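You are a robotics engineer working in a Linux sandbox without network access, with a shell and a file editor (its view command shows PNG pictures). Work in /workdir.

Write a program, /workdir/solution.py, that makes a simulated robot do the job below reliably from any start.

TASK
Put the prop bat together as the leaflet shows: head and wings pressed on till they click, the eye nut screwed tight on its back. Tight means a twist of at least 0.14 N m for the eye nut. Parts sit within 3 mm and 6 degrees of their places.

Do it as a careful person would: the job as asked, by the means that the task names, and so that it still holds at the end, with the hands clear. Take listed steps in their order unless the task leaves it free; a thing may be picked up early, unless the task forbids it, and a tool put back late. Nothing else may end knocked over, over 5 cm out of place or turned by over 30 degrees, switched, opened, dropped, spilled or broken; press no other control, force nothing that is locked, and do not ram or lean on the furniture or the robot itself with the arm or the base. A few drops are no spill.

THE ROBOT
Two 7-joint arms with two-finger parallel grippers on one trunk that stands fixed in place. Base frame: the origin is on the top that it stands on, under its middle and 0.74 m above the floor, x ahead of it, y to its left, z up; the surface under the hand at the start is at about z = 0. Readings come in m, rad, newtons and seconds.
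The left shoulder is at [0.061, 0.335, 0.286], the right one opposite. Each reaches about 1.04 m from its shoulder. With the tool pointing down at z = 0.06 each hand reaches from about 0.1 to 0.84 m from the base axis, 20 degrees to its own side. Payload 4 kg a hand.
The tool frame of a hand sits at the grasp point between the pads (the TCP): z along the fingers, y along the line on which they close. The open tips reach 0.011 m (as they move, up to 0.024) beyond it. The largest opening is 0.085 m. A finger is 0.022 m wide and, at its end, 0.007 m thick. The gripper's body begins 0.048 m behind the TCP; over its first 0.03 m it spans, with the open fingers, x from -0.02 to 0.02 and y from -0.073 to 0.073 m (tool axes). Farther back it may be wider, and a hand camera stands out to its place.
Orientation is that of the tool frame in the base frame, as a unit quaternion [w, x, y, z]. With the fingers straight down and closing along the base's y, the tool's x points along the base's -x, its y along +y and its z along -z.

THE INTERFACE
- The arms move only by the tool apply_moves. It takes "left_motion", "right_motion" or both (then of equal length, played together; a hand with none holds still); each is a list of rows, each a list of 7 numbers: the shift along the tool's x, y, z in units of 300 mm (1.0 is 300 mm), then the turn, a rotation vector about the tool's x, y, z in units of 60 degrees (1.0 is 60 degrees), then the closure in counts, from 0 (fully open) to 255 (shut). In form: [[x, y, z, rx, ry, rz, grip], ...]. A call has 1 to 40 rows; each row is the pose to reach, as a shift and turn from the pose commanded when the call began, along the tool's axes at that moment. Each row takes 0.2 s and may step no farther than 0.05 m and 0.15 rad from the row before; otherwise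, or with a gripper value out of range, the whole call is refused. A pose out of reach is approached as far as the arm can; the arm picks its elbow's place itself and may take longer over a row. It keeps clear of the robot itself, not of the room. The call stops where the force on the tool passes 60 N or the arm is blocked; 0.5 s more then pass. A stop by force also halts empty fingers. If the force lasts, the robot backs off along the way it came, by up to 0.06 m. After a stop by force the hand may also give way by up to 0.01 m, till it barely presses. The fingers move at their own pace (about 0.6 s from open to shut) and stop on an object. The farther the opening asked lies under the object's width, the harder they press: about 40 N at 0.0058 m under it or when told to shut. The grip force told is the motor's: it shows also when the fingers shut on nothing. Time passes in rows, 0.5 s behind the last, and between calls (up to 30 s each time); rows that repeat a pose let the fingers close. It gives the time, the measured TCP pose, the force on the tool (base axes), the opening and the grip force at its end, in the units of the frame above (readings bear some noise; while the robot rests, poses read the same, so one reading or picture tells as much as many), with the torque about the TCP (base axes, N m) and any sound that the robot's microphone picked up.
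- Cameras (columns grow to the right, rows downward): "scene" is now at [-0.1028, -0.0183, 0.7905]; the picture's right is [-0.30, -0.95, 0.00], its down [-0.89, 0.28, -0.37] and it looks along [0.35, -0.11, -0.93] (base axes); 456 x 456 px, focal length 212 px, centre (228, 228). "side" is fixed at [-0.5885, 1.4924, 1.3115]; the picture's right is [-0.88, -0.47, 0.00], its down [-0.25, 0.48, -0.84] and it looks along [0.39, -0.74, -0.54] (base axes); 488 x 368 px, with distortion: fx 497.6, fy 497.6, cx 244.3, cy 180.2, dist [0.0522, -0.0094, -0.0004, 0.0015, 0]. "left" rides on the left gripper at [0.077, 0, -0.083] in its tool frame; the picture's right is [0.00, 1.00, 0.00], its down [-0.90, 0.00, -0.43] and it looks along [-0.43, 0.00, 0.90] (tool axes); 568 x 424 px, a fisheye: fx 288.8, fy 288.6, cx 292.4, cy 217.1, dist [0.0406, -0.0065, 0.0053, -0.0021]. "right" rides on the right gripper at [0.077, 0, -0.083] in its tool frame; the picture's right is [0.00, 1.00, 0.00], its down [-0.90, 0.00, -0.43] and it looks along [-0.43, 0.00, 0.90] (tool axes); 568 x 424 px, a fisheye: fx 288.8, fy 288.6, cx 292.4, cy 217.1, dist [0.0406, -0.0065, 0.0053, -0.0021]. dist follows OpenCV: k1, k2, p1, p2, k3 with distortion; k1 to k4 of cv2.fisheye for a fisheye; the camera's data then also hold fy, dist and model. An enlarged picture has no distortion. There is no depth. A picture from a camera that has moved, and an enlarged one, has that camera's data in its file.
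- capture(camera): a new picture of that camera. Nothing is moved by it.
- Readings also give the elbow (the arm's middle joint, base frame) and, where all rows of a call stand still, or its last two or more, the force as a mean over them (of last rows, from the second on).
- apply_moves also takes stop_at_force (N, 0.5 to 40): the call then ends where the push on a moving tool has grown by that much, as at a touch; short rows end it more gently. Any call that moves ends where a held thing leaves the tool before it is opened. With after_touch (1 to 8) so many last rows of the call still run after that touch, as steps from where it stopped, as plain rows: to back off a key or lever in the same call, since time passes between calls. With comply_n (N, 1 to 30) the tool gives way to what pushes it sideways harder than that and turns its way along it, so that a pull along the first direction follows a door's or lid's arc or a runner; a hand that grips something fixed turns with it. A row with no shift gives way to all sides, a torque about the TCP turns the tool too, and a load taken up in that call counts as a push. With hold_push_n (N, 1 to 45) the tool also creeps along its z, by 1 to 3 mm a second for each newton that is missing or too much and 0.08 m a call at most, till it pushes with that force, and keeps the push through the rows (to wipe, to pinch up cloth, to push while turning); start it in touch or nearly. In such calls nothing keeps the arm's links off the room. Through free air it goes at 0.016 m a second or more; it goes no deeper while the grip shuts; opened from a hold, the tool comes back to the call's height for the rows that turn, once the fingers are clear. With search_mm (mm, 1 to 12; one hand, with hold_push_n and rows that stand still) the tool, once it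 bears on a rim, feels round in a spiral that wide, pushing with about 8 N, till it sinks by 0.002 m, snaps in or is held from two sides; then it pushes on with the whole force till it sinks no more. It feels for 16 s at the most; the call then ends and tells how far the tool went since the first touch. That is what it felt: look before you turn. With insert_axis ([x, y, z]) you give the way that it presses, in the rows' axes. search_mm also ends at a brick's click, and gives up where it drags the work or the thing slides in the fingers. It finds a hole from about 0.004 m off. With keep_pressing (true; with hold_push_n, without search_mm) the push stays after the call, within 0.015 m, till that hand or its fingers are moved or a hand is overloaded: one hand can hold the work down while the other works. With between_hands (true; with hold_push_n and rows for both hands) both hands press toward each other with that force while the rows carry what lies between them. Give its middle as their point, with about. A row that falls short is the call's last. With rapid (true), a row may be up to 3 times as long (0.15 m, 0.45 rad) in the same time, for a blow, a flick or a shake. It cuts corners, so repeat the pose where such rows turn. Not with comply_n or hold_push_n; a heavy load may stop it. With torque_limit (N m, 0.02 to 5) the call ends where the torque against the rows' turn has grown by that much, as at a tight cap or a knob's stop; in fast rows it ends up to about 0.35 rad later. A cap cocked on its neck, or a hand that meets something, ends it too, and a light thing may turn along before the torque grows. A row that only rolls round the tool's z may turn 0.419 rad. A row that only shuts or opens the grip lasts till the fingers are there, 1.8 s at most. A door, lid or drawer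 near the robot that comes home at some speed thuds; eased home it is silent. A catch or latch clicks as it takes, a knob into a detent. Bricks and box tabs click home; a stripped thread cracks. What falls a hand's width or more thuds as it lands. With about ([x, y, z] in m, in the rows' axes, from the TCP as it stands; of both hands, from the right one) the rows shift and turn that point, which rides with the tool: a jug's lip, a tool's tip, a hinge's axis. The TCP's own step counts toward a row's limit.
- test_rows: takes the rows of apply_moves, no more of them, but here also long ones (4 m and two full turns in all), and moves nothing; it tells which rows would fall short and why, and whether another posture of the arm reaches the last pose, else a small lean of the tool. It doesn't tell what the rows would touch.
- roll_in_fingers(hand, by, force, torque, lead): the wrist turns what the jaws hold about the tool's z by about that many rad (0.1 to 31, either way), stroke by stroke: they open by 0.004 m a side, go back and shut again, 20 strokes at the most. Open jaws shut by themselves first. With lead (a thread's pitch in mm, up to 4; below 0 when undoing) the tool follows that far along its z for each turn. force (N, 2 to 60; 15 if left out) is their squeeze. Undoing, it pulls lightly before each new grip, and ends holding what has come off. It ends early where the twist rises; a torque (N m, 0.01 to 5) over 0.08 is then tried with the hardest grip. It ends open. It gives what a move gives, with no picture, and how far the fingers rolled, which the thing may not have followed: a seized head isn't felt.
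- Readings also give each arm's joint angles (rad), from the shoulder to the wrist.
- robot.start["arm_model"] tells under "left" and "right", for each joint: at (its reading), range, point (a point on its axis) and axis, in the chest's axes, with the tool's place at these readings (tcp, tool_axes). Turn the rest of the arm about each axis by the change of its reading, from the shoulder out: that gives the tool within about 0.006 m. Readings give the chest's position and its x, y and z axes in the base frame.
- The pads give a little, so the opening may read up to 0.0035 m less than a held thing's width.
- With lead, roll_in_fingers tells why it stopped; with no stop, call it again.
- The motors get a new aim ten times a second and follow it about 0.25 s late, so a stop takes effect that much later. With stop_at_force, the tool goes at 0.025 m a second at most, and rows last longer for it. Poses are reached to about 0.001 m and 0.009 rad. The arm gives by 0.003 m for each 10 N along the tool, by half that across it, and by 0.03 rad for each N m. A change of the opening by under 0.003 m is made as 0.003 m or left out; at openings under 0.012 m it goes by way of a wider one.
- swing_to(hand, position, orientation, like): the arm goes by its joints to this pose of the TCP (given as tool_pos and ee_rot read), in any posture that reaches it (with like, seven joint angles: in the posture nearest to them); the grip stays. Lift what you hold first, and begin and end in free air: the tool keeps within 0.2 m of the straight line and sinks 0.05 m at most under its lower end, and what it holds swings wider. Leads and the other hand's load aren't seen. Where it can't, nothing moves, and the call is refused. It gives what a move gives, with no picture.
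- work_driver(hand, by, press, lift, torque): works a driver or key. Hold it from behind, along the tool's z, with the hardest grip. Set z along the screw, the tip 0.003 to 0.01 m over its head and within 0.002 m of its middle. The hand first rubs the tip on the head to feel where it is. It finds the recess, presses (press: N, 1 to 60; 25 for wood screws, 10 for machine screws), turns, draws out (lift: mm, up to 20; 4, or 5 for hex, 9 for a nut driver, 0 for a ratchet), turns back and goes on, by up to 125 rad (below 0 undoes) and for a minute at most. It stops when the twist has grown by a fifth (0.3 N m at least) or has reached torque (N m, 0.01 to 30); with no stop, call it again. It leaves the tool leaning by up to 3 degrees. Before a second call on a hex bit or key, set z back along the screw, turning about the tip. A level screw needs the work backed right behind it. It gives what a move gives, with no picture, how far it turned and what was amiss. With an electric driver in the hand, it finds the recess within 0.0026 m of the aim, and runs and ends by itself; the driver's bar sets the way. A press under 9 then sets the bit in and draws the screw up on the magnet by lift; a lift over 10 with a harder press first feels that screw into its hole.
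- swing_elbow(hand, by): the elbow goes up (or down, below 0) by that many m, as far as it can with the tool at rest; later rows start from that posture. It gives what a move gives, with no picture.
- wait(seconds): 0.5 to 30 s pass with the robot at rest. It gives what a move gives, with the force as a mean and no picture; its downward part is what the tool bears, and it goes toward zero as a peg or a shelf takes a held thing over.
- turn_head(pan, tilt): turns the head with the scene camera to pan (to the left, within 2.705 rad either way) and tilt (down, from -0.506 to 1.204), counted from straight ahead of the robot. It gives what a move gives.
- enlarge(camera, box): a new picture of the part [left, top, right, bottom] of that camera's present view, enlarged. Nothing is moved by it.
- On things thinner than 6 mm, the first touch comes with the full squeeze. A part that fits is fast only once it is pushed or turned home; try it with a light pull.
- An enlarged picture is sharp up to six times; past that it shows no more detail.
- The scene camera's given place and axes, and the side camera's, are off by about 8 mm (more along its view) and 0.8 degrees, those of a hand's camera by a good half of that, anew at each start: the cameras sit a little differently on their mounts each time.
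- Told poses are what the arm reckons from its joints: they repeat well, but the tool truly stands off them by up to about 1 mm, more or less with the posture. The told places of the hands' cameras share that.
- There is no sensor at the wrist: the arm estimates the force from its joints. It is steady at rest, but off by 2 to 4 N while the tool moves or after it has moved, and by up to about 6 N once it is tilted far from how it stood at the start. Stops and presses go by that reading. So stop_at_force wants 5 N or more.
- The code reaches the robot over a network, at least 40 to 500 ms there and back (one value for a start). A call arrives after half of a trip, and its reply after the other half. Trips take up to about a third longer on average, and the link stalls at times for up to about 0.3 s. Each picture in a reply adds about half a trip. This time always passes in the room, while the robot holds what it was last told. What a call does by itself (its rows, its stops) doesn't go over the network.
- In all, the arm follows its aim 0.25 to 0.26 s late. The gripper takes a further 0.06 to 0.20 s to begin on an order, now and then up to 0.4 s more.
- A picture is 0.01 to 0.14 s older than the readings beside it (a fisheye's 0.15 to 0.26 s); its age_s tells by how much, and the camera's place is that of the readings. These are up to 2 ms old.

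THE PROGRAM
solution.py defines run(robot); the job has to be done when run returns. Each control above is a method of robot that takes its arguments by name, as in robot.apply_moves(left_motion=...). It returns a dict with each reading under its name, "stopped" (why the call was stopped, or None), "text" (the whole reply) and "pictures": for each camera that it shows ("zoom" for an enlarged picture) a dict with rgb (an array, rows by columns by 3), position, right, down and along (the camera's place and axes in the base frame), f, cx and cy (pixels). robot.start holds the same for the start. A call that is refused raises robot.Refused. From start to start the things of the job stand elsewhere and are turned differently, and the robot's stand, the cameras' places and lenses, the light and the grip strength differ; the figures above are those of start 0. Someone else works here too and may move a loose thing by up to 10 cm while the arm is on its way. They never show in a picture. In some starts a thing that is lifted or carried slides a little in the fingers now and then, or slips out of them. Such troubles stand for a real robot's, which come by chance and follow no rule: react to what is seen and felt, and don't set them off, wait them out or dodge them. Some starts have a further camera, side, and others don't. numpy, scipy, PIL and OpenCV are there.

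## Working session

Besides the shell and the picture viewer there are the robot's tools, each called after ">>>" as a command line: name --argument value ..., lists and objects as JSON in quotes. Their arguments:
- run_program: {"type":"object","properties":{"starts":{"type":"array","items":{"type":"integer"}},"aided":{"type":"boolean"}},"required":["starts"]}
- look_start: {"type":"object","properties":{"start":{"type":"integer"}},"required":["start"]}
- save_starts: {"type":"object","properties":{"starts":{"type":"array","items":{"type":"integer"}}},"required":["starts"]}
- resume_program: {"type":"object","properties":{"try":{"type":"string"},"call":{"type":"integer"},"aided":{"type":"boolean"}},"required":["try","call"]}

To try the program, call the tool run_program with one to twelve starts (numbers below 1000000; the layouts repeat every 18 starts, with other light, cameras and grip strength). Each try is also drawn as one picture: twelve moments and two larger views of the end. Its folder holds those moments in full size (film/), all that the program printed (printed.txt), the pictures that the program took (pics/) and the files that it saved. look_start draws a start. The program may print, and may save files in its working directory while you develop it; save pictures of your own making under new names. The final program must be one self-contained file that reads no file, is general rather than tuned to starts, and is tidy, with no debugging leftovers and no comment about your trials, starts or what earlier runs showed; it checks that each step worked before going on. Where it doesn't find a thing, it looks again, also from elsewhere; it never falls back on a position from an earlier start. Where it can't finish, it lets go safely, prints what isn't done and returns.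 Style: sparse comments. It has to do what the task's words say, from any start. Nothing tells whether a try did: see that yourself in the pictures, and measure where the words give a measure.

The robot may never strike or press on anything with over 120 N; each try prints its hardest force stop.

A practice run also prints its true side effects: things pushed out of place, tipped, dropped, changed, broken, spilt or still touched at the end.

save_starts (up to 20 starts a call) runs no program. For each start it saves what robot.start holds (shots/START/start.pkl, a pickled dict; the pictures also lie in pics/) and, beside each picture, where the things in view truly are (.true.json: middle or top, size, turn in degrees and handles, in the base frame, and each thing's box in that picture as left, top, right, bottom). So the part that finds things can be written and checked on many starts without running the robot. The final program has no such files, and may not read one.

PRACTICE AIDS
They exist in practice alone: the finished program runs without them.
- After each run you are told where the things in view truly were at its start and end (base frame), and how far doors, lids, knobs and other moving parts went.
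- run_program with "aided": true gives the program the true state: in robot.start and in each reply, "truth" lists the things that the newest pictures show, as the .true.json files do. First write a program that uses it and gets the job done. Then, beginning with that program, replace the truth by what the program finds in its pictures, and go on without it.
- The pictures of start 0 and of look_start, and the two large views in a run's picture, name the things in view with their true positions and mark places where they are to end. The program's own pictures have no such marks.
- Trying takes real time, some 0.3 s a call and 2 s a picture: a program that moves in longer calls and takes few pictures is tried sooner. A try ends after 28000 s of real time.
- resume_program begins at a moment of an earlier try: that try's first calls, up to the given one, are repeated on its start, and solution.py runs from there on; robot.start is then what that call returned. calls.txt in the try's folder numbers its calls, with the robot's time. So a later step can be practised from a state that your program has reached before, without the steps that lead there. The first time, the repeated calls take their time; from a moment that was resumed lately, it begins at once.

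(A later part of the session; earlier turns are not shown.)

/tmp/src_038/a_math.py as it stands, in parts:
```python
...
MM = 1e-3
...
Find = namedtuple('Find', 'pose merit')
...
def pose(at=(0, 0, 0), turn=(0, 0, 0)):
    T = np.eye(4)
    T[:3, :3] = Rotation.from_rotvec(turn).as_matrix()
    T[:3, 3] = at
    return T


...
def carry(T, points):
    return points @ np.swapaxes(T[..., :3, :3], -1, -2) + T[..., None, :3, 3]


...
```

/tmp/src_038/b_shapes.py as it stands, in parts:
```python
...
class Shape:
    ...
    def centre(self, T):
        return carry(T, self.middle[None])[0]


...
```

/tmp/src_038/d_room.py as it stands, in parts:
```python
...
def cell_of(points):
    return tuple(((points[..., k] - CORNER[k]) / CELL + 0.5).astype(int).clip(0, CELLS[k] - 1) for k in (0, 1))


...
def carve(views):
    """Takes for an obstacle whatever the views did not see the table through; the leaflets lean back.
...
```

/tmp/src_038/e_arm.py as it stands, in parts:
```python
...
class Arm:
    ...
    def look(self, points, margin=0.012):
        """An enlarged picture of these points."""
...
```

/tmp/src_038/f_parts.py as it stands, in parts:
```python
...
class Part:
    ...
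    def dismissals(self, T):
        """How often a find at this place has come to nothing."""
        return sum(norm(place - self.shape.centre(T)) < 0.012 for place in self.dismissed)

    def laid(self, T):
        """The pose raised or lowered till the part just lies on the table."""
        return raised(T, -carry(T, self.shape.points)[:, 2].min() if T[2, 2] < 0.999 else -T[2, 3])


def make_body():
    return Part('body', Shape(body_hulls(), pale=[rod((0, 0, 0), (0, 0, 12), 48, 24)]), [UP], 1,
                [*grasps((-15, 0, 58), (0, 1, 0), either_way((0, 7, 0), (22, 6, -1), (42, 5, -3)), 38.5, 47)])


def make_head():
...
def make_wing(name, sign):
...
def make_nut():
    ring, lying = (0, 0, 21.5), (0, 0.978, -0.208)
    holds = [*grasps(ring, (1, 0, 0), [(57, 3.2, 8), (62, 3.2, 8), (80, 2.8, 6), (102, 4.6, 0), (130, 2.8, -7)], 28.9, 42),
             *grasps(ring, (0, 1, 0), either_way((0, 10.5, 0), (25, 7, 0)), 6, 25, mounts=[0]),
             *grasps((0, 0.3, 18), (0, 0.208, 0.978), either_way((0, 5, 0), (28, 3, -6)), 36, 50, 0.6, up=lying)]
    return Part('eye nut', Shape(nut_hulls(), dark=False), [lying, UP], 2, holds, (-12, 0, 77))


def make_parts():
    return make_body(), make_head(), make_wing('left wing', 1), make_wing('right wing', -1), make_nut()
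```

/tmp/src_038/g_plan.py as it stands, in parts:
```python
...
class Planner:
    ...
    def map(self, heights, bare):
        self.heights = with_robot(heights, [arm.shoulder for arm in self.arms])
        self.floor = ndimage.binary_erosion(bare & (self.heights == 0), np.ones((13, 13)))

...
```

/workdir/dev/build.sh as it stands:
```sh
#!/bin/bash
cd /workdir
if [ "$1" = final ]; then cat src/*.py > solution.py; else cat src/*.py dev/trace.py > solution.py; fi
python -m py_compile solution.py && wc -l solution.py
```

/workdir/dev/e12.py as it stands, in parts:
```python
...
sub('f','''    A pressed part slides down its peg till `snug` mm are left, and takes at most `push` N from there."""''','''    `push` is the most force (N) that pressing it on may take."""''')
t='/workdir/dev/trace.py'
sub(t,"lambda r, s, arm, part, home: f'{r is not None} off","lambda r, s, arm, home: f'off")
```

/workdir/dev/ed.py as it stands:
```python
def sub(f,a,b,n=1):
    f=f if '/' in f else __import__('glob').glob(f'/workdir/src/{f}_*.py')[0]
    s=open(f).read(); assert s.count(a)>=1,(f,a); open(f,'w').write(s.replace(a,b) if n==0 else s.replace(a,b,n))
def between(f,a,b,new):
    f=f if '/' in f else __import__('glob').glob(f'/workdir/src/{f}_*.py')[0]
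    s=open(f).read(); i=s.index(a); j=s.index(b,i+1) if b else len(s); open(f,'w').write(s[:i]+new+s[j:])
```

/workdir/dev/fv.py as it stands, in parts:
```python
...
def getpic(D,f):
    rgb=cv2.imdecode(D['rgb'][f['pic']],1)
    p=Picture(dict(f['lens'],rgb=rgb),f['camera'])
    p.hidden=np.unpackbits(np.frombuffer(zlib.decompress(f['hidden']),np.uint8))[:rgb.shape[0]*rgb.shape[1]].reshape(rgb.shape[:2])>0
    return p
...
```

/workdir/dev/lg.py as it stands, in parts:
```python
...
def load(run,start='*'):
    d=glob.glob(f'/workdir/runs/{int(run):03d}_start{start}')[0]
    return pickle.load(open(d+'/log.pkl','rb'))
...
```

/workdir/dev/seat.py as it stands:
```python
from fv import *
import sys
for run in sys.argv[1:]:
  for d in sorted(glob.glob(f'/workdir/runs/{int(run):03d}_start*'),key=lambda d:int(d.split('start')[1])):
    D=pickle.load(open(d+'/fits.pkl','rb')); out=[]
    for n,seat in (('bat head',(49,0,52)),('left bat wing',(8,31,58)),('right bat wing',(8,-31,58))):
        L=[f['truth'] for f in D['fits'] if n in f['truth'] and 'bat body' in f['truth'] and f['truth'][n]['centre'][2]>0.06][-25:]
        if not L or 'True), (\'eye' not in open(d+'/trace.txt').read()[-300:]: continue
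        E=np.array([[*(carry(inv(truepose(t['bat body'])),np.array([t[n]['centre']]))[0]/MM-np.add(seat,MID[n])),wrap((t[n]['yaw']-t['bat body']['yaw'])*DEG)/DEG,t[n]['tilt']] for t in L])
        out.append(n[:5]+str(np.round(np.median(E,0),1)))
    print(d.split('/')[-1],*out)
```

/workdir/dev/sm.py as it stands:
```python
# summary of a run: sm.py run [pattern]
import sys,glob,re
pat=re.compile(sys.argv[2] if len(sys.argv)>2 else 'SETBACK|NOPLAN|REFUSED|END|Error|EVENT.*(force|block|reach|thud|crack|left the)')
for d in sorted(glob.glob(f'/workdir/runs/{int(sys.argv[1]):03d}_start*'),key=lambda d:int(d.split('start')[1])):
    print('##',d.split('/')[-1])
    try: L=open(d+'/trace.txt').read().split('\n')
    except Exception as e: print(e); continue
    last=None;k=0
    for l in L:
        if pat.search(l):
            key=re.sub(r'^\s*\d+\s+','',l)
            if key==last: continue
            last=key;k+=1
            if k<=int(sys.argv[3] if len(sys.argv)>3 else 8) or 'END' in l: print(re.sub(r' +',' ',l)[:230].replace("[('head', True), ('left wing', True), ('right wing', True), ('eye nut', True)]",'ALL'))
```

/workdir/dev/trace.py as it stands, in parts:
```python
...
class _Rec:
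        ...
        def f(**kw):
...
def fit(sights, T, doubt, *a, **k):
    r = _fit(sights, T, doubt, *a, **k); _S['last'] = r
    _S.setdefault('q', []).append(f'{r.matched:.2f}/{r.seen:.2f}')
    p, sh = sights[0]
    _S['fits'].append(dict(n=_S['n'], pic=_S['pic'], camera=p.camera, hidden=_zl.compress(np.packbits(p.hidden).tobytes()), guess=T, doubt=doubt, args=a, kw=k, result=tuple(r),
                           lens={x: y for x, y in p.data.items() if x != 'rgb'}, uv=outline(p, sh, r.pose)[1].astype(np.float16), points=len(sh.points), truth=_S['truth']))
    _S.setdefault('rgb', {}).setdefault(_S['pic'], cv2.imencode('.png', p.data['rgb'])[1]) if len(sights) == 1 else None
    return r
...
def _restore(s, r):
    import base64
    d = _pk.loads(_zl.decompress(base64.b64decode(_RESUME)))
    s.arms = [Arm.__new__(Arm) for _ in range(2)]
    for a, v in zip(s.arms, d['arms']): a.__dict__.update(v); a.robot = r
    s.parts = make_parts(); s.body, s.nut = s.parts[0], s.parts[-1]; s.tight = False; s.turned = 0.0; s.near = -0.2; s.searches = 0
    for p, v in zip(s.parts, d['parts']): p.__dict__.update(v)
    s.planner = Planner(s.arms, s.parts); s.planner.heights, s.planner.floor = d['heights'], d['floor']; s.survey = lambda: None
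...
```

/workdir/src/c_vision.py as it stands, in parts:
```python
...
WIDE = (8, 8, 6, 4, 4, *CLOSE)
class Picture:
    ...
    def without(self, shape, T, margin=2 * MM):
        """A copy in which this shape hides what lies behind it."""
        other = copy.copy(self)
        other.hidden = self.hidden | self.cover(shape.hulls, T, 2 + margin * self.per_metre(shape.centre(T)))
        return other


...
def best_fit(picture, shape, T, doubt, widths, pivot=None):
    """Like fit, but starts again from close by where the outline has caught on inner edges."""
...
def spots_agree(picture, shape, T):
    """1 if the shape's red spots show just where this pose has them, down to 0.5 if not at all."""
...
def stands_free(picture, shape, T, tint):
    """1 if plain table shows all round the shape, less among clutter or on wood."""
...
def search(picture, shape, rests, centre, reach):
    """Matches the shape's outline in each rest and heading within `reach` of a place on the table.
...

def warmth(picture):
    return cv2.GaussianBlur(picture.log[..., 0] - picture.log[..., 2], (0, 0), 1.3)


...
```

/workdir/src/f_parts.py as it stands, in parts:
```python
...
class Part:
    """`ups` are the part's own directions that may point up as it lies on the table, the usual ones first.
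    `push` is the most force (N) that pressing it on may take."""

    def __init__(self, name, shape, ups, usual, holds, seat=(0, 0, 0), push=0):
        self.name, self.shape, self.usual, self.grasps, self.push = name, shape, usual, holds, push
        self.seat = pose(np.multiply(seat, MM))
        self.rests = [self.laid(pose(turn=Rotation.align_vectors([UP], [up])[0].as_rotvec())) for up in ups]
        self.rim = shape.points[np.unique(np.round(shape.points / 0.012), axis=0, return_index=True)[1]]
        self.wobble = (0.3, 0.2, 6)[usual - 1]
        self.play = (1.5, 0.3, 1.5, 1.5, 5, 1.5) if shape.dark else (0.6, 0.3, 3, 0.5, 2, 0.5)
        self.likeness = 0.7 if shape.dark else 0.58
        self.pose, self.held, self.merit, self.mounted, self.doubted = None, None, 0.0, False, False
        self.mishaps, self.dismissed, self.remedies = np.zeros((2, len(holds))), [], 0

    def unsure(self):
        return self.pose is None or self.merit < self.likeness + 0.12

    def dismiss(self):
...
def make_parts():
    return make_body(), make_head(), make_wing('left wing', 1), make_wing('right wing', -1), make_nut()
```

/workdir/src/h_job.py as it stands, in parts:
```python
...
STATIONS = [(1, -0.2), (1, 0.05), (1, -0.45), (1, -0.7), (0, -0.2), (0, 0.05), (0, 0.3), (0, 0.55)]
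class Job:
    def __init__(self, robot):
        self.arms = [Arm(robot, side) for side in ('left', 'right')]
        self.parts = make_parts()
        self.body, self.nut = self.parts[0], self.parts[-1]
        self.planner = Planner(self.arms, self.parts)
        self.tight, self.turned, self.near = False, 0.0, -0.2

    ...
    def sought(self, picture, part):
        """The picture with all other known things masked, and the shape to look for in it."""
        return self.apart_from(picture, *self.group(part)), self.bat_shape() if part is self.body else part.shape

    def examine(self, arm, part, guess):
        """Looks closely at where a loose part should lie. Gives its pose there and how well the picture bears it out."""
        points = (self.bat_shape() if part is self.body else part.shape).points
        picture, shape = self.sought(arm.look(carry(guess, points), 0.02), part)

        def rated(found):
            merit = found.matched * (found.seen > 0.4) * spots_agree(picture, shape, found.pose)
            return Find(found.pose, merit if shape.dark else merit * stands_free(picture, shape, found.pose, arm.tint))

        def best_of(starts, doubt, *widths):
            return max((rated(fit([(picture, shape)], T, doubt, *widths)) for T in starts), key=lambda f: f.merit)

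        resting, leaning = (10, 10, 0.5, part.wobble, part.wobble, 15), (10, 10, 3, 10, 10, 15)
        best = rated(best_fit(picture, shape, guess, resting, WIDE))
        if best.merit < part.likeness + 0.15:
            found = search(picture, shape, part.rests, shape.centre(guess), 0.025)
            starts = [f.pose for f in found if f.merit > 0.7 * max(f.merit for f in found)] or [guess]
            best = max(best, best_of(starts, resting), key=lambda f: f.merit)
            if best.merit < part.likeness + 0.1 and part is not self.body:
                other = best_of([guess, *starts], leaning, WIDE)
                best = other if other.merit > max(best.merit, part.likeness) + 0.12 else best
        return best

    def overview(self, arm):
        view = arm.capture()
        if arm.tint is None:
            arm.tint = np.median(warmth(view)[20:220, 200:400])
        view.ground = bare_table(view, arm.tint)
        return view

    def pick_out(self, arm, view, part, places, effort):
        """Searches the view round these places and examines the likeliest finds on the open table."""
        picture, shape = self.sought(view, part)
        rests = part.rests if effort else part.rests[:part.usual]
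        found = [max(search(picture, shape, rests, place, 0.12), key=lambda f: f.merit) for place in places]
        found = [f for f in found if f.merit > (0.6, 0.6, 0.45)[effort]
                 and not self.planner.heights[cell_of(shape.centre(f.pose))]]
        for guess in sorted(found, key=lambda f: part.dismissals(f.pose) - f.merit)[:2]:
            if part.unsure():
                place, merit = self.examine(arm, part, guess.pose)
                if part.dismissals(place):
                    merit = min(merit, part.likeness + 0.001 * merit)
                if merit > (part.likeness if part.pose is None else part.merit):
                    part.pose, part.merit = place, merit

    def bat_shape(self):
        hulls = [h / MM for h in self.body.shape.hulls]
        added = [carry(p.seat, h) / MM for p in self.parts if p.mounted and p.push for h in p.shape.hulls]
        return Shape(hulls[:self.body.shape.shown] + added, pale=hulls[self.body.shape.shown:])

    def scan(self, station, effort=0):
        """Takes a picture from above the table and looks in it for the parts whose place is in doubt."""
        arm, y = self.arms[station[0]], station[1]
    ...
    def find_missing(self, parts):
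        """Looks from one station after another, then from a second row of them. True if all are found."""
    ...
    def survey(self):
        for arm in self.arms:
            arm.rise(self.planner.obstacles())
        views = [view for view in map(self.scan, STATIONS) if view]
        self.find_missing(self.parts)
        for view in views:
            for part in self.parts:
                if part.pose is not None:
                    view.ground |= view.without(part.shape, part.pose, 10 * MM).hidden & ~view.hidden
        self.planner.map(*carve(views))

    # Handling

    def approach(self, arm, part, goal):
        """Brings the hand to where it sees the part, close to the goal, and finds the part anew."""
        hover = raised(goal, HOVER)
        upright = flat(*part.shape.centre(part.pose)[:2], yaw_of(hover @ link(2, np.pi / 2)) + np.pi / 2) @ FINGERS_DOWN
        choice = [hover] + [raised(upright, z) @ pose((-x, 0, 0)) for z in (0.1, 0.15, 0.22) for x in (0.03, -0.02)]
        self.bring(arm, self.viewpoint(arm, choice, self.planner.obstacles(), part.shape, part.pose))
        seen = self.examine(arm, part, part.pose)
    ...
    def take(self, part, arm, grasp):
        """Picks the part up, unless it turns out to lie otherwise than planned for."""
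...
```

View /workdir/runs/042_start60/film.png

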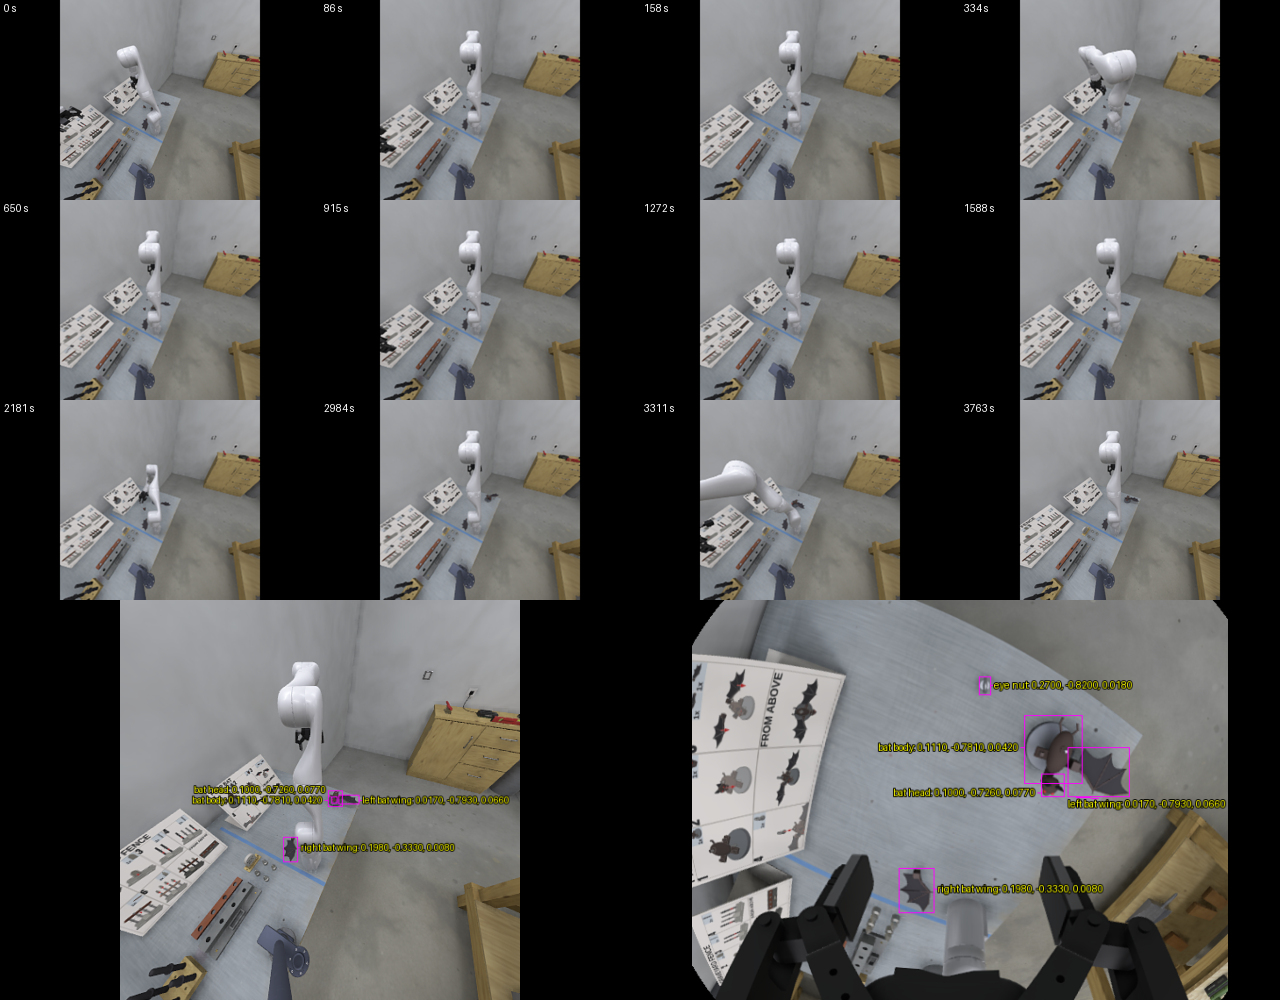

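```bash
cd /workdir && grep -E "scan|examine|calib" runs/042_start60/trace.txt | sed -E 's/  */ /g; s/ q( [0-9.]+\/[0-9.]+){4,}/ q.../' | cut -c1-170 | head -60; echo; grep -E "examine -> right" runs/042_start60/trace.txt | awk '{print $6}' | sort -rn | head -5
```

```text
 2 scan ((1, -0.2), ())
 11 calibrate -> True pic 3 q 0.98/0.52
 13 examine -> head 0.23 [ 200.3 -205.7 6.5] y45 t65 pic 5 q... err [-118.4 315.9 -1.2] yaw -30.3 tilt 64.5/71
 14 examine -> left wing 0.83 [ 220. -391.7 11.9] y-157 t175 pic 6 q... err [ 92.8 384.5 -9.2] yaw 91.1 tilt 174.8/0
 15 examine -> eye nut 0.35 [ 206.8 -212.9 -0. ] y-126 t0 pic 7 q... err [-166.2 455.1 12.7] yaw -100.2 tilt 0.0/102
 15 scan ((1, 0.05), ())
 20 examine -> head 0.46 [331.8 108.2 32.1] y-87 t132 pic 9 q... err [ -9.5 653. -4.4] yaw -162.1 tilt 132.0/71
 21 examine -> right wing 0.27 [261.9 319.1 0.1] y13 t0 pic 10 q... err [ 74.2 589.3 -0.3] yaw 171.2 tilt 0.1/0
 22 examine -> eye nut 0.56 [199.7 242.3 9.9] y-144 t102 pic 11 q... err [-184.1 925.1 0.1] yaw -118.0 tilt 102.0/102
 23 examine -> eye nut 0.40 [273.9 276.2 0.1] y135 t0 pic 12 q... err [-99.2 944.2 12.8] yaw 161.3 tilt 0.1/102
 23 scan ((1, -0.45), ())
 28 examine -> body 0.98 [ 203.7 -558.2 0.3] y-119 t0 pic 14 q 0.98/1.00 err [1.6 0.2 0.3] yaw -0.4 tilt 0.1/0
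 29 examine -> head 0.99 [ 318.6 -528.8 8.5] y75 t71 pic 15 q 0.99/1.00 err [1.6 0. 0.5] yaw 0.0 tilt 71.5/71
 29 scan ((1, -0.7), ())
 34 examine -> right wing 0.57 [ 168.7 -690.5 15.9] y111 t174 pic 17 q... err [ -86.4 -383.3 -5.8] yaw -91.3 tilt 174.4/0
 35 examine -> eye nut 0.77 [ 385.2 -654.1 9.9] y-33 t102 pic 18 q... err [ 2.3 -1.4 -0. ] yaw -6.8 tilt 102.0/102
 35 scan ((0, -0.2), ())
 44 calibrate -> True pic 21 q 0.99/0.52
 45 scan ((0, 0.05), ())
 50 examine -> right wing 0.17 [281.1 181.5 0. ] y-112 t0 pic 24 q... err [ 26. 542.5 -0.3] yaw 45.8 tilt 0.0/0
 50 scan ((0, 0.3), ())
 55 examine -> right wing 0.18 [291.6 275.9 0. ] y-17 t0 pic 26 q... err [ 71.1 549.4 -0.3] yaw 141.1 tilt 0.0/0
 56 examine -> right wing 0.14 [294.2 271.7 -0. ] y-26 t0 pic 27 q... err [ 64.1 549.7 -0.3] yaw 131.6 tilt 0.0/0
 56 scan ((0, 0.55), ())
 60 scan ((1, -0.2), (1,))
 66 examine -> right wing 0.28 [339.8 -92. -0. ] y-105 t0 pic 30 q... err [ 81.5 261.2 -0.3] yaw 53.4 tilt 0.0/0
 66 scan ((0, -0.2), (1,))
 71 scan ((1, -0.45), (1,))
 77 examine -> body 0.99 [ 203. -557.9 0.4] y-119 t0 pic 33 q 0.99/1.00 err [0.8 0.5 0.4] yaw -0.4 tilt 0.1/0
 77 scan ((0, 0.05), (1,))
 83 examine -> right wing 0.10 [287.9 195.9 0. ] y-112 t0 pic 35 q... err [ 32.6 556.6 -0.2] yaw 46.0 tilt 0.0/0
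 84 examine -> right wing 0.09 [174.3 199.1 16.3] y-89 t174 pic 36 q... err [ 38.6 537.6 -5.8] yaw 69.5 tilt 174.0/0
 84 scan ((1, 0.05), (1,))
 90 examine -> right wing 0.29 [258.7 325.8 0.1] y14 t0 pic 38 q... err [ 71.8 596.2 -0.3] yaw 171.9 tilt 0.1/0
 91 examine -> right wing 0.24 [590.7 123.9 16.3] y151 t174 pic 39 q... err [366.2 400.2 -5.8] yaw -50.6 tilt 174.1/0
 91 scan ((1, -0.7), (1,))
 96 examine -> right wing 0.65 [ 168.7 -690.4 15.9] y111 t174 pic 41 q... err [ -86.4 -383. -5.7] yaw -91.4 tilt 174.4/0
 96 scan ((0, 0.3), (1,))
 102 examine -> right wing 0.16 [182.6 141.3 16.1] y-58 t174 pic 43 q... err [ 35.2 511.1 -5.9] yaw 100.5 tilt 174.1/0
 103 examine -> right wing 0.31 [211.8 183.9 0.1] y27 t0 pic 44 q... err [ 38.9 458.4 -0.4] yaw -174.9 tilt 0.1/0
 103 scan ((0, 0.55), (1,))
 107 scan ((1, -0.2), (2,))
 113 examine -> body 0.14 [ 236.7 -151.6 0.1] y56 t0 pic 47 q 0.12/1.00 0.14/1.00 err [ 32.8 404.1 0.1] yaw 175.1 tilt 0.0/0
 114 examine -> body 0.14 [ 291.1 -196.4 0. ] y-32 t0 pic 48 q 0.12/1.00 0.14/1.00 err [ 86.8 361.4 0. ] yaw 87.1 tilt 0.0/0
 115 examine -> head 0.41 [282.1 -98.3 14.3] y93 t85 pic 49 q... err [-83.8 436.1 -1.1] yaw 18.1 tilt 84.8/71
 116 examine -> head 0.22 [ 216.2 -223.1 0.4] y121 t5 pic 50 q... err [-127.3 313.5 8.6] yaw 45.6 tilt 4.8/71
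 117 examine -> left wing 0.68 [ 218.7 -391.4 15.9] y-157 t174 pic 51 q... err [ 92. 384.6 -6. ] yaw 90.9 tilt 174.2/0
 118 examine -> left wing 0.22 [322.7 -78.9 16.3] y-88 t174 pic 52 q... err [154.1 640. -5.8] yaw 159.8 tilt 174.0/0
 119 examine -> right wing 0.17 [ 529.4 -333.3 -0.1] y-17 t0 pic 53 q... err [308.8 -59.8 -0.4] yaw 141.0 tilt 0.1/0
 120 examine -> right wing 0.25 [228.4 68.4 0.1] y17 t0 pic 54 q... err [ 45. 339.4 -0.3] yaw 175.1 tilt 0.1/0
 121 examine -> eye nut 0.30 [ 506.2 -318.7 0. ] y-171 t0 pic 55 q... err [133.2 349.3 12.7] yaw -145.4 tilt 0.0/102
 122 examine -> eye nut 0.64 [278.8 -97.1 0. ] y-94 t0 pic 56 q... err [-94.1 570.9 12.7] yaw -68.1 tilt 0.1/102
 122 scan ((0, -0.2), (2,))
 128 examine -> body 0.13 [ 298. -172.8 0.1] y-136 t0 pic 58 q 0.12/1.00 0.13/1.00 err [ 96.2 385.3 0.1] yaw -17.3 tilt 0.0/0
 129 examine -> head 0.20 [ 270.5 -201.8 0. ] y-101 t1 pic 59 q... err [-71.9 322.6 8.6] yaw -176.3 tilt 1.2/71
 130 examine -> head 0.16 [ 216.3 -202.9 0.1] y-121 t3 pic 60 q... err [-126.5 321.6 8.7] yaw 164.0 tilt 3.2/71
 131 examine -> left wing 0.71 [ 221.4 -389.5 15.6] y-156 t174 pic 61 q... err [ 93.3 386.1 -6.2] yaw 92.3 tilt 174.4/0
 132 examine -> left wing 0.17 [572.4 25. -0.1] y160 t0 pic 62 q... err [448.9 680.8 -0.3] yaw 48.2 tilt 0.1/0
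 133 examine -> right wing 0.17 [573.4 19.6 16.2] y158 t174 pic 63 q... err [355.6 293.2 -5.9] yaw -44.0 tilt 174.1/0
 134 examine -> right wing 0.11 [ 262.4 -114.1 16.3] y8 t174 pic 64 q... err [ 51.8 280.2 -5.8] yaw 166.1 tilt 174.0/0

0.65
0.57
0.31
0.29
0.28
```

```bash
cd /workdir/dev && cat > /tmp/e.py <<'E'
from ed import *
between('h','    def examine','    def overview','''    def examine(self, arm, part, guess):
        """Looks closely at where a loose part should lie. Gives its pose there and how well the picture shows it."""
        points = (self.bat_shape() if part is self.body else part.shape).points
        picture, shape = self.sought(arm.look(carry(guess, points), 0.02), part)
        best = part.match(picture, shape, guess, arm.tint)
        twin = part.twin  # a wing on its back has much the outline of the other one
        if twin and not twin.mounted and part.likeness < best.merit < 0.93:
            flipped = twin.laid(best.pose @ pose(turn=(np.pi, 0, 0)))
            if twin.match(picture, twin.shape, flipped, arm.tint).merit > best.merit + 0.03:
                return Find(best.pose, 0.0)
        return best

''')
between('h','    def pick_out','    def bat_shape','''    def pick_out(self, arm, view, part, places, effort):
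        """Searches the view round these places and examines the likeliest finds on the open table.
        The most effort also takes in what the map holds for clutter, where a find has to be beyond doubt."""
        def in_clutter(T):
            return self.planner.heights[cell_of(shape.centre(T))] > 0

        picture, shape = self.sought(view, part)
        rests = part.rests if effort else part.rests[:part.usual]
        found = [likeliest(search(picture, shape, rests, place, 0.12)) for place in places]
        found = [f for f in found if f.merit > (0.6, 0.6, 0.45)[effort]]
        guesses = [f.pose for f in sorted(found, key=lambda f: part.dismissals(f.pose) - f.merit)]
        for guess in [T for T in guesses if not in_clutter(T)][:2] + [T for T in guesses if in_clutter(T)][:effort // 2]:
            if part.unsure():
                place, merit = self.examine(arm, part, guess)
                if part.dismissals(place):
                    merit = min(merit, part.likeness + 0.001 * merit)
                if merit > max(part.likeness + 0.22 * in_clutter(guess), 0 if part.pose is None else part.merit):
                    part.pose, part.merit = place, merit
                    if in_clutter(guess):
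                        self.chart([part])

''')
between('h','        views = [view for view in map','    # Handling','''        views = [view for view in map(self.scan, STATIONS) if view]
        self.find_missing(self.parts)
        self.views = views
        self.chart([part for part in self.parts if part.pose is not None])

    def chart(self, parts):
        """Maps the table from the views of the survey, leaving out these parts."""
        for view in self.views:
            for part in parts:
                view.ground |= view.without(part.shape, part.pose, 10 * MM).hidden & ~view.hidden
        if self.views:
            self.planner.map(*carve(self.views))

''')
sub('h','self.tight, self.turned, self.near = False, 0.0, -0.2','self.tight, self.turned, self.near, self.views = False, 0.0, -0.2, []')
sub('f','''        self.pose, self.held, self.merit,''','''        self.twin = None
        self.pose, self.held, self.merit,''')
sub('f','''    def unsure(self):''','''    def match(self, picture, shape, guess, tint):
        """How the part lies near the guess, in whichever rest; if it is in none, it may lean on something."""
        def rated(found):
            merit = found.matched * (found.seen > 0.4) * spots_agree(picture, shape, found.pose)
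            return Find(found.pose, merit if shape.dark else merit * stands_free(picture, shape, found.pose, tint))

        resting, leaning = (10, 10, 0.5, self.wobble, self.wobble, 15), (10, 10, 3, 10, 10, 15)
        best = rated(best_fit(picture, shape, guess, resting, WIDE))
        if best.merit < self.likeness + 0.15:
            found = search(picture, shape, self.rests, shape.centre(guess), 0.025)
            starts = [f.pose for f in found if f.merit > 0.7 * likeliest(found).merit] or [guess]
            best = likeliest([best, *(rated(fit([(picture, shape)], T, resting)) for T in starts)])
            if best.merit < self.likeness + 0.1 and self.name != 'body':
                other = likeliest([rated(fit([(picture, shape)], T, leaning, WIDE)) for T in [guess, *starts]])
                best = other if other.merit > max(best.merit, self.likeness) + 0.12 else best
        return best

    def unsure(self):''')
sub('f','''    return make_body(), make_head(), make_wing('left wing', 1), make_wing('right wing', -1), make_nut()''',
'''    left, right = make_wing('left wing', 1), make_wing('right wing', -1)
    left.twin, right.twin = right, left
    return make_body(), make_head(), left, right, make_nut()''')
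sub('c','''def warmth(picture):''','''def likeliest(finds):
    return max(finds, key=lambda find: find.merit)


def warmth(picture):''')
sub('/workdir/dev/trace.py','s.near = -0.2;','s.near = -0.2; s.views = [];')
E
python - < /tmp/e.py; ./build.sh
cat > tw.py <<'E'
# twin check on saved examine pictures
from fv import *
import sys,re
parts=make_parts(); W=parts[2:4]
for run in sys.argv[1:]:
  for d in sorted(glob.glob(f'/workdir/runs/{int(run):03d}_start*'),key=lambda d:int(d.split('start')[1])):
    try: D=pickle.load(open(d+'/fits.pkl','rb'))
    except Exception: continue
    for l in open(d+'/trace.txt'):
        m=re.search(r'examine -> (left|right) wing ([\d.]+) .* t(\d+) pic (\d+)',l)
        if not m or float(m[2])<0.55 or (float(m[2])>0.93 and int(m[3])<20): continue
        p=W[m[1]=='right']; fs=[f for f in D['fits'] if f['pic']==int(m[4])]
        pic=getpic(D,fs[0]); a=p.match(pic,p.shape,fs[0]['guess'],0)
        b=p.twin.match(pic,p.twin.shape,p.twin.laid(a.pose@pose(turn=(np.pi,0,0))),0)
        e=re.search(r'err \[(.*?)\].*tilt (\S+)',l)
        print(d.split('/')[-1],m[4],m[1],f'{a.merit:.2f} t{m[3]} twin {b.merit:.2f}',e and (round(norm([float(x) for x in e[1].split()])),e[2]),flush=True)
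E
timeout 550 python tw.py 42 34 35 36 37 38
```

```text
1814 solution.py
042_start51 40 right 0.93 t0 twin 0.56 (4, '0.2/0')
042_start58 10 right 0.83 t0 twin 0.57 (1, '0.1/0')
042_start60 6 left 0.83 t175 twin 0.89 (396, '174.8/0')
042_start60 17 right 0.57 t174 twin 0.88 (393, '174.4/0')
042_start60 41 right 0.65 t174 twin 0.87 (393, '174.4/0')
042_start60 51 left 0.68 t174 twin 0.79 (395, '174.2/0')
042_start60 61 left 0.71 t174 twin 0.95 (397, '174.4/0')
042_start60 70 left 0.64 t174 twin 0.86 (391, '174.0/0')
042_start60 125 left 0.81 t0 twin 0.73 (2, '0.4/0')
042_start60 135 left 0.88 t0 twin 0.84 (2, '0.3/0')
042_start60 151 left 0.93 t3 twin 0.73 (2, '3.0/0')
042_start60 209 left 0.93 t3 twin 0.72 (2, '3.1/0')
042_start60 267 left 0.92 t3 twin 0.94 (1, '2.9/0')
042_start60 270 left 0.85 t0 twin 0.67 (1, '0.4/0')
042_start60 271 left 0.90 t0 twin 0.91 (0, '0.3/0')
042_start63 6 left 0.87 t0 twin 0.74 (2, '0.4/0')
034_start1 6 left 0.82 t0 twin 0.73 (2, '0.4/0')
034_start1 7 right 0.91 t0 twin 0.91 (2, '0.1/0')
034_start1 42 left 0.65 t0 twin 0.66 (6, '0.3/7')
034_start1 44 left 0.58 t0 twin 0.45 (7, '0.2/7')
034_start1 46 left 0.64 t0 twin 0.44 (6, '0.2/7')
034_start1 54 left 0.83 t5 twin 0.68 (1, '4.8/7')
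034_start1 60 left 0.93 t0 twin 0.74 (3, '0.3/0')
034_start1 67 right 0.87 t8 twin 0.85 (2, '8.0/8')
034_start2 8 right 0.83 t0 twin 0.68 (1, '0.3/0')
034_start2 52 left 0.93 t8 twin 0.81 (3, '7.7/7')
034_start2 55 left 0.80 t0 twin 0.88 (1, '0.2/0')
034_start2 60 left 0.59 t0 twin 0.76 (10, '0.0/12')
034_start2 62 left 0.91 t11 twin 0.67 (2, '11.0/12')
034_start2 71 right 0.66 t0 twin 0.65 (8, '0.1/7')
034_start2 79 right 0.93 t0 twin 0.75 (4, '0.4/0')
034_start2 83 right 0.86 t0 twin 0.71 (2, '0.2/0')
034_start2 86 right 0.92 t0 twin 0.55 (0, '0.2/0')
034_start7 7 left 0.93 t0 twin 0.74 (1, '0.3/0')
034_start7 45 left 0.93 t4 twin 0.92 (1, '4.1/5')
034_start7 64 right 0.59 t0 twin 0.58 (6, '0.1/7')
034_start7 65 right 0.58 t0 twin 0.71 (6, '0.0/7')
034_start7 75 right 0.66 t0 twin 0.53 (6, '0.2/7')
034_start7 76 right 0.69 t0 twin 0.39 (6, '0.1/7')
034_start7 79 right 0.70 t0 twin 0.57 (7, '0.3/7')
034_start7 82 right 0.58 t0 twin 0.88 (6, '0.1/7')
034_start7 96 right 0.77 t1 twin 0.65 (7, '0.5/7')
034_start7 97 right 0.73 t0 twin 0.55 (7, '0.4/7')
034_start7 104 right 0.93 t0 twin 0.72 (1, '0.1/0')
034_start9 6 left 0.90 t0 twin 0.74 (4, '0.5/0')
034_start12 7 left 0.93 t0 twin 0.42 (4, '0.1/0')
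034_start12 10 right 0.93 t0 twin 0.64 (2, '0.2/0')
034_start12 69 right 0.89 t6 twin 0.72 (2, '6.2/7')
034_start14 5 left 0.85 t0 twin 0.74 (3, '0.4/0')
034_start14 65 right 0.57 t0 twin 0.39 (8, '0.2/8')
034_start14 66 right 0.87 t8 twin 0.79 (5, '7.6/8')
034_start14 73 right 0.91 t1 twin 0.84 (2, '0.7/0')
037_start37 6 left 0.89 t0 twin 0.75 (0, '0.3/0')
037_start37 7 right 0.81 t0 twin 0.72 (2, '0.1/0')
037_start37 12 right 0.92 t0 twin 0.66 (2, '0.2/0')
037_start37 28 left 0.74 t0 twin 0.55 (1, '0.4/0')
037_start38 7 left 0.56 t174 twin 0.98 (395, '174.1/0')
037_start38 8 right 0.90 t0 twin 0.69 (1, '0.4/0')
037_start38 41 right 0.90 t0 twin 0.92 (2, '0.3/0')
037_start39 6 left 0.93 t0 twin 0.69 (2, '0.0/0')
037_start39 10 right 0.93 t0 twin 0.74 (3, '0.2/0')
037_start40 7 left 0.93 t0 twin 0.61 (1, '0.3/0')
037_start40 10 right 0.90 t0 twin 0.61 (2, '0.0/0')
037_start40 30 right 0.92 t0 twin 0.75 (3, '0.3/0')
037_start41 7 left 0.87 t0 twin 0.54 (1, '0.2/0')
037_start41 10 right 0.93 t0 twin 0.48 (1, '0.1/0')
037_start41 29 left 0.89 t0 twin 0.42 (1, '0.3/0')
037_start42 9 right 0.89 t0 twin 0.66 (4, '0.2/0')
037_start42 22 left 0.87 t0 twin 0.84 (2, '0.2/0')
037_start42 37 right 0.90 t0 twin 0.83 (2, '0.4/0')
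037_start42 56 right 0.93 t0 twin 0.78 (1, '0.2/0')
037_start43 7 left 0.93 t0 twin 0.67 (3, '0.1/0')
037_start44 37 right 0.93 t0 twin 0.84 (0, '0.3/0')
038_start45 6 left 0.88 t0 twin 0.71 (2, '0.3/0')
038_start45 48 right 0.82 t174 twin 0.69 (4, '173.9/172')
038_start45 51 right 0.88 t174 twin 0.72 (0, '174.0/172')
038_start45 53 right 0.90 t174 twin 0.83 (3, '174.0/172')
038_start45 55 right 0.82 t174 twin 0.72 (3, '173.9/172')
038_start45 57 right 0.87 t174 twin 0.85 (1, '174.0/172')
038_start45 62 right 0.76 t174 twin 0.63 (1, '174.0/172')
038_start45 65 right 0.86 t174 twin 0.76 (1, '173.9/172')
038_start45 66 right 0.85 t174 twin 0.78 (1, '173.5/172')
038_start45 68 right 0.82 t174 twin 0.80 (1, '173.9/172')
038_start45 71 right 0.91 t0 twin 0.69 (2, '0.4/0')
038_start48 7 left 0.88 t2 twin 0.77 (12, '1.6/0')
038_start49 7 left 0.87 t0 twin 0.58 (3, '0.5/0')
038_start49 11 right 0.86 t0 twin 0.62 (3, '0.2/0')
038_start49 39 right 0.91 t0 twin 0.61 (1, '0.3/0')
038_start50 5 left 0.90 t0 twin 0.60 (1, '0.3/0')
038_start51 7 left 0.93 t0 twin 0.53 (4, '0.1/0')
038_start53 7 left 0.84 t0 twin 0.67 (2, '0.0/0')
038_start53 8 right 0.93 t0 twin 0.64 (2, '0.4/0')
038_start53 22 left 0.87 t0 twin 0.89 (2, '0.1/0')
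```

```bash
cd /workdir/dev && cat > /tmp/e.py <<'E'
from ed import *
between('h','        twin = part.twin  #','        return best\n\n    def overview','''        twin = part.twin
        if twin and not twin.mounted and best.pose[2, 2] < 0 and best.merit > part.likeness:
            face_up = twin.laid(best.pose @ pose(turn=(np.pi, 0, 0)))
            if twin.match(picture, twin.shape, face_up, arm.tint).merit > best.merit:
                return Find(best.pose, 0.0)
''')
sub('f','''        return self.pose is None or self.merit < self.likeness + 0.12
''','''        return self.pose is None or self.merit < self.likeness + 0.12 or bool(self.twin) and self.pose[2, 2] < 0
''')
sub('f','''    `push` is the most force (N) that pressing it on may take."""''','''    `push` is the most force (N) that pressing it on may take. On its back, a wing has the outline of its `twin`."""''')
E
python - < /tmp/e.py; ./build.sh; cd ..; grep -hE "on_peg" runs/042_*/trace.txt | sed -E 's/  */ /g'; cd dev; python seat.py 42; python sm.py 42 | grep -v "held thing\|held up"
```

```text
1814 solution.py
 198 on_peg head askew 1.9 felt [0.3 0.2 7. ]
 236 on_peg left wing askew 1.7 felt [0.4 0.4 3.1]
 313 on_peg right wing askew 1.1 felt [ 0.2 -1. 4.1]
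 264 on_peg head askew 0.7 felt [-0. 0.5 6.8]
 309 on_peg left wing askew 0.4 felt [0.4 0.3 4.3]
 356 on_peg right wing askew 0.5 felt [-0. 0.2 3.9]
 242 on_peg head askew 2.3 felt [-0.7 -0.5 6.3]
 283 on_peg left wing askew 0.5 felt [-0.1 -0.4 4.2]
 331 on_peg right wing askew 0.5 felt [-0.2 0.6 4.2]
 374 on_peg head askew 0.4 felt [ 0.6 -0.1 7.1]
 425 on_peg left wing askew 0.3 felt [0.6 0.6 4.6]
 474 on_peg right wing askew 0.3 felt [-0.2 -0.1 4.3]
1025 on_peg head askew 1.1 felt [0.2 0.3 6.6]
1100 on_peg left wing askew 0.3 felt [-0. 0.3 5. ]
 218 on_peg head askew 0.9 felt [ 0.5 -0.3 6.8]
 258 on_peg left wing askew 0.1 felt [-0.5 -0.1 3.8]
 312 on_peg right wing askew 0.4 felt [0.3 0.5 4.1]
042_start51 bat h[0.  0.1 0.3 1.  1. ] left [-0.4 -0.3  0.3  0.   0. ] right[-0.8 -0.2  0.3 -1.   0. ]
042_start52 bat h[0.7 0.5 0.3 0.  0. ] left [-0.4  0.2  0.3  0.   0. ] right[-0.7  0.   0.3 -1.   0. ]
042_start54 bat h[ 0.  -0.4  0.3  0.   1. ] left [-0.1 -0.6  0.3  0.   0. ] right[-0.6  0.1  0.3 -1.   0. ]
042_start58 bat h[-0.5  0.8  1.3  2.   3. ] left [-1.1  0.   0.3  1.   0. ] right[0.9 0.1 0.3 0.  0. ]
042_start60
042_start63 bat h[0.4 0.1 0.3 1.  1. ] left [-1.4 -0.4  0.3  1.   0. ] right[-0.2 -0.6  0.3  0.   0. ]
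## 042_start51
 530 END ALL True cpu 44 pics 66
## 042_start52
 568 END ALL True cpu 42 pics 66
## 042_start54
 540 END ALL True cpu 29 pics 64
## 042_start58
 688 END ALL True cpu 85 pics 85
## 042_start60
 321 SETBACK in take the body is not where it was
1560 END [('head', True), ('left wing', True), ('right wing', False), ('eye nut', False)] False cpu 823 pics 389
## 042_start63
 522 END ALL True cpu 32 pics 62
```

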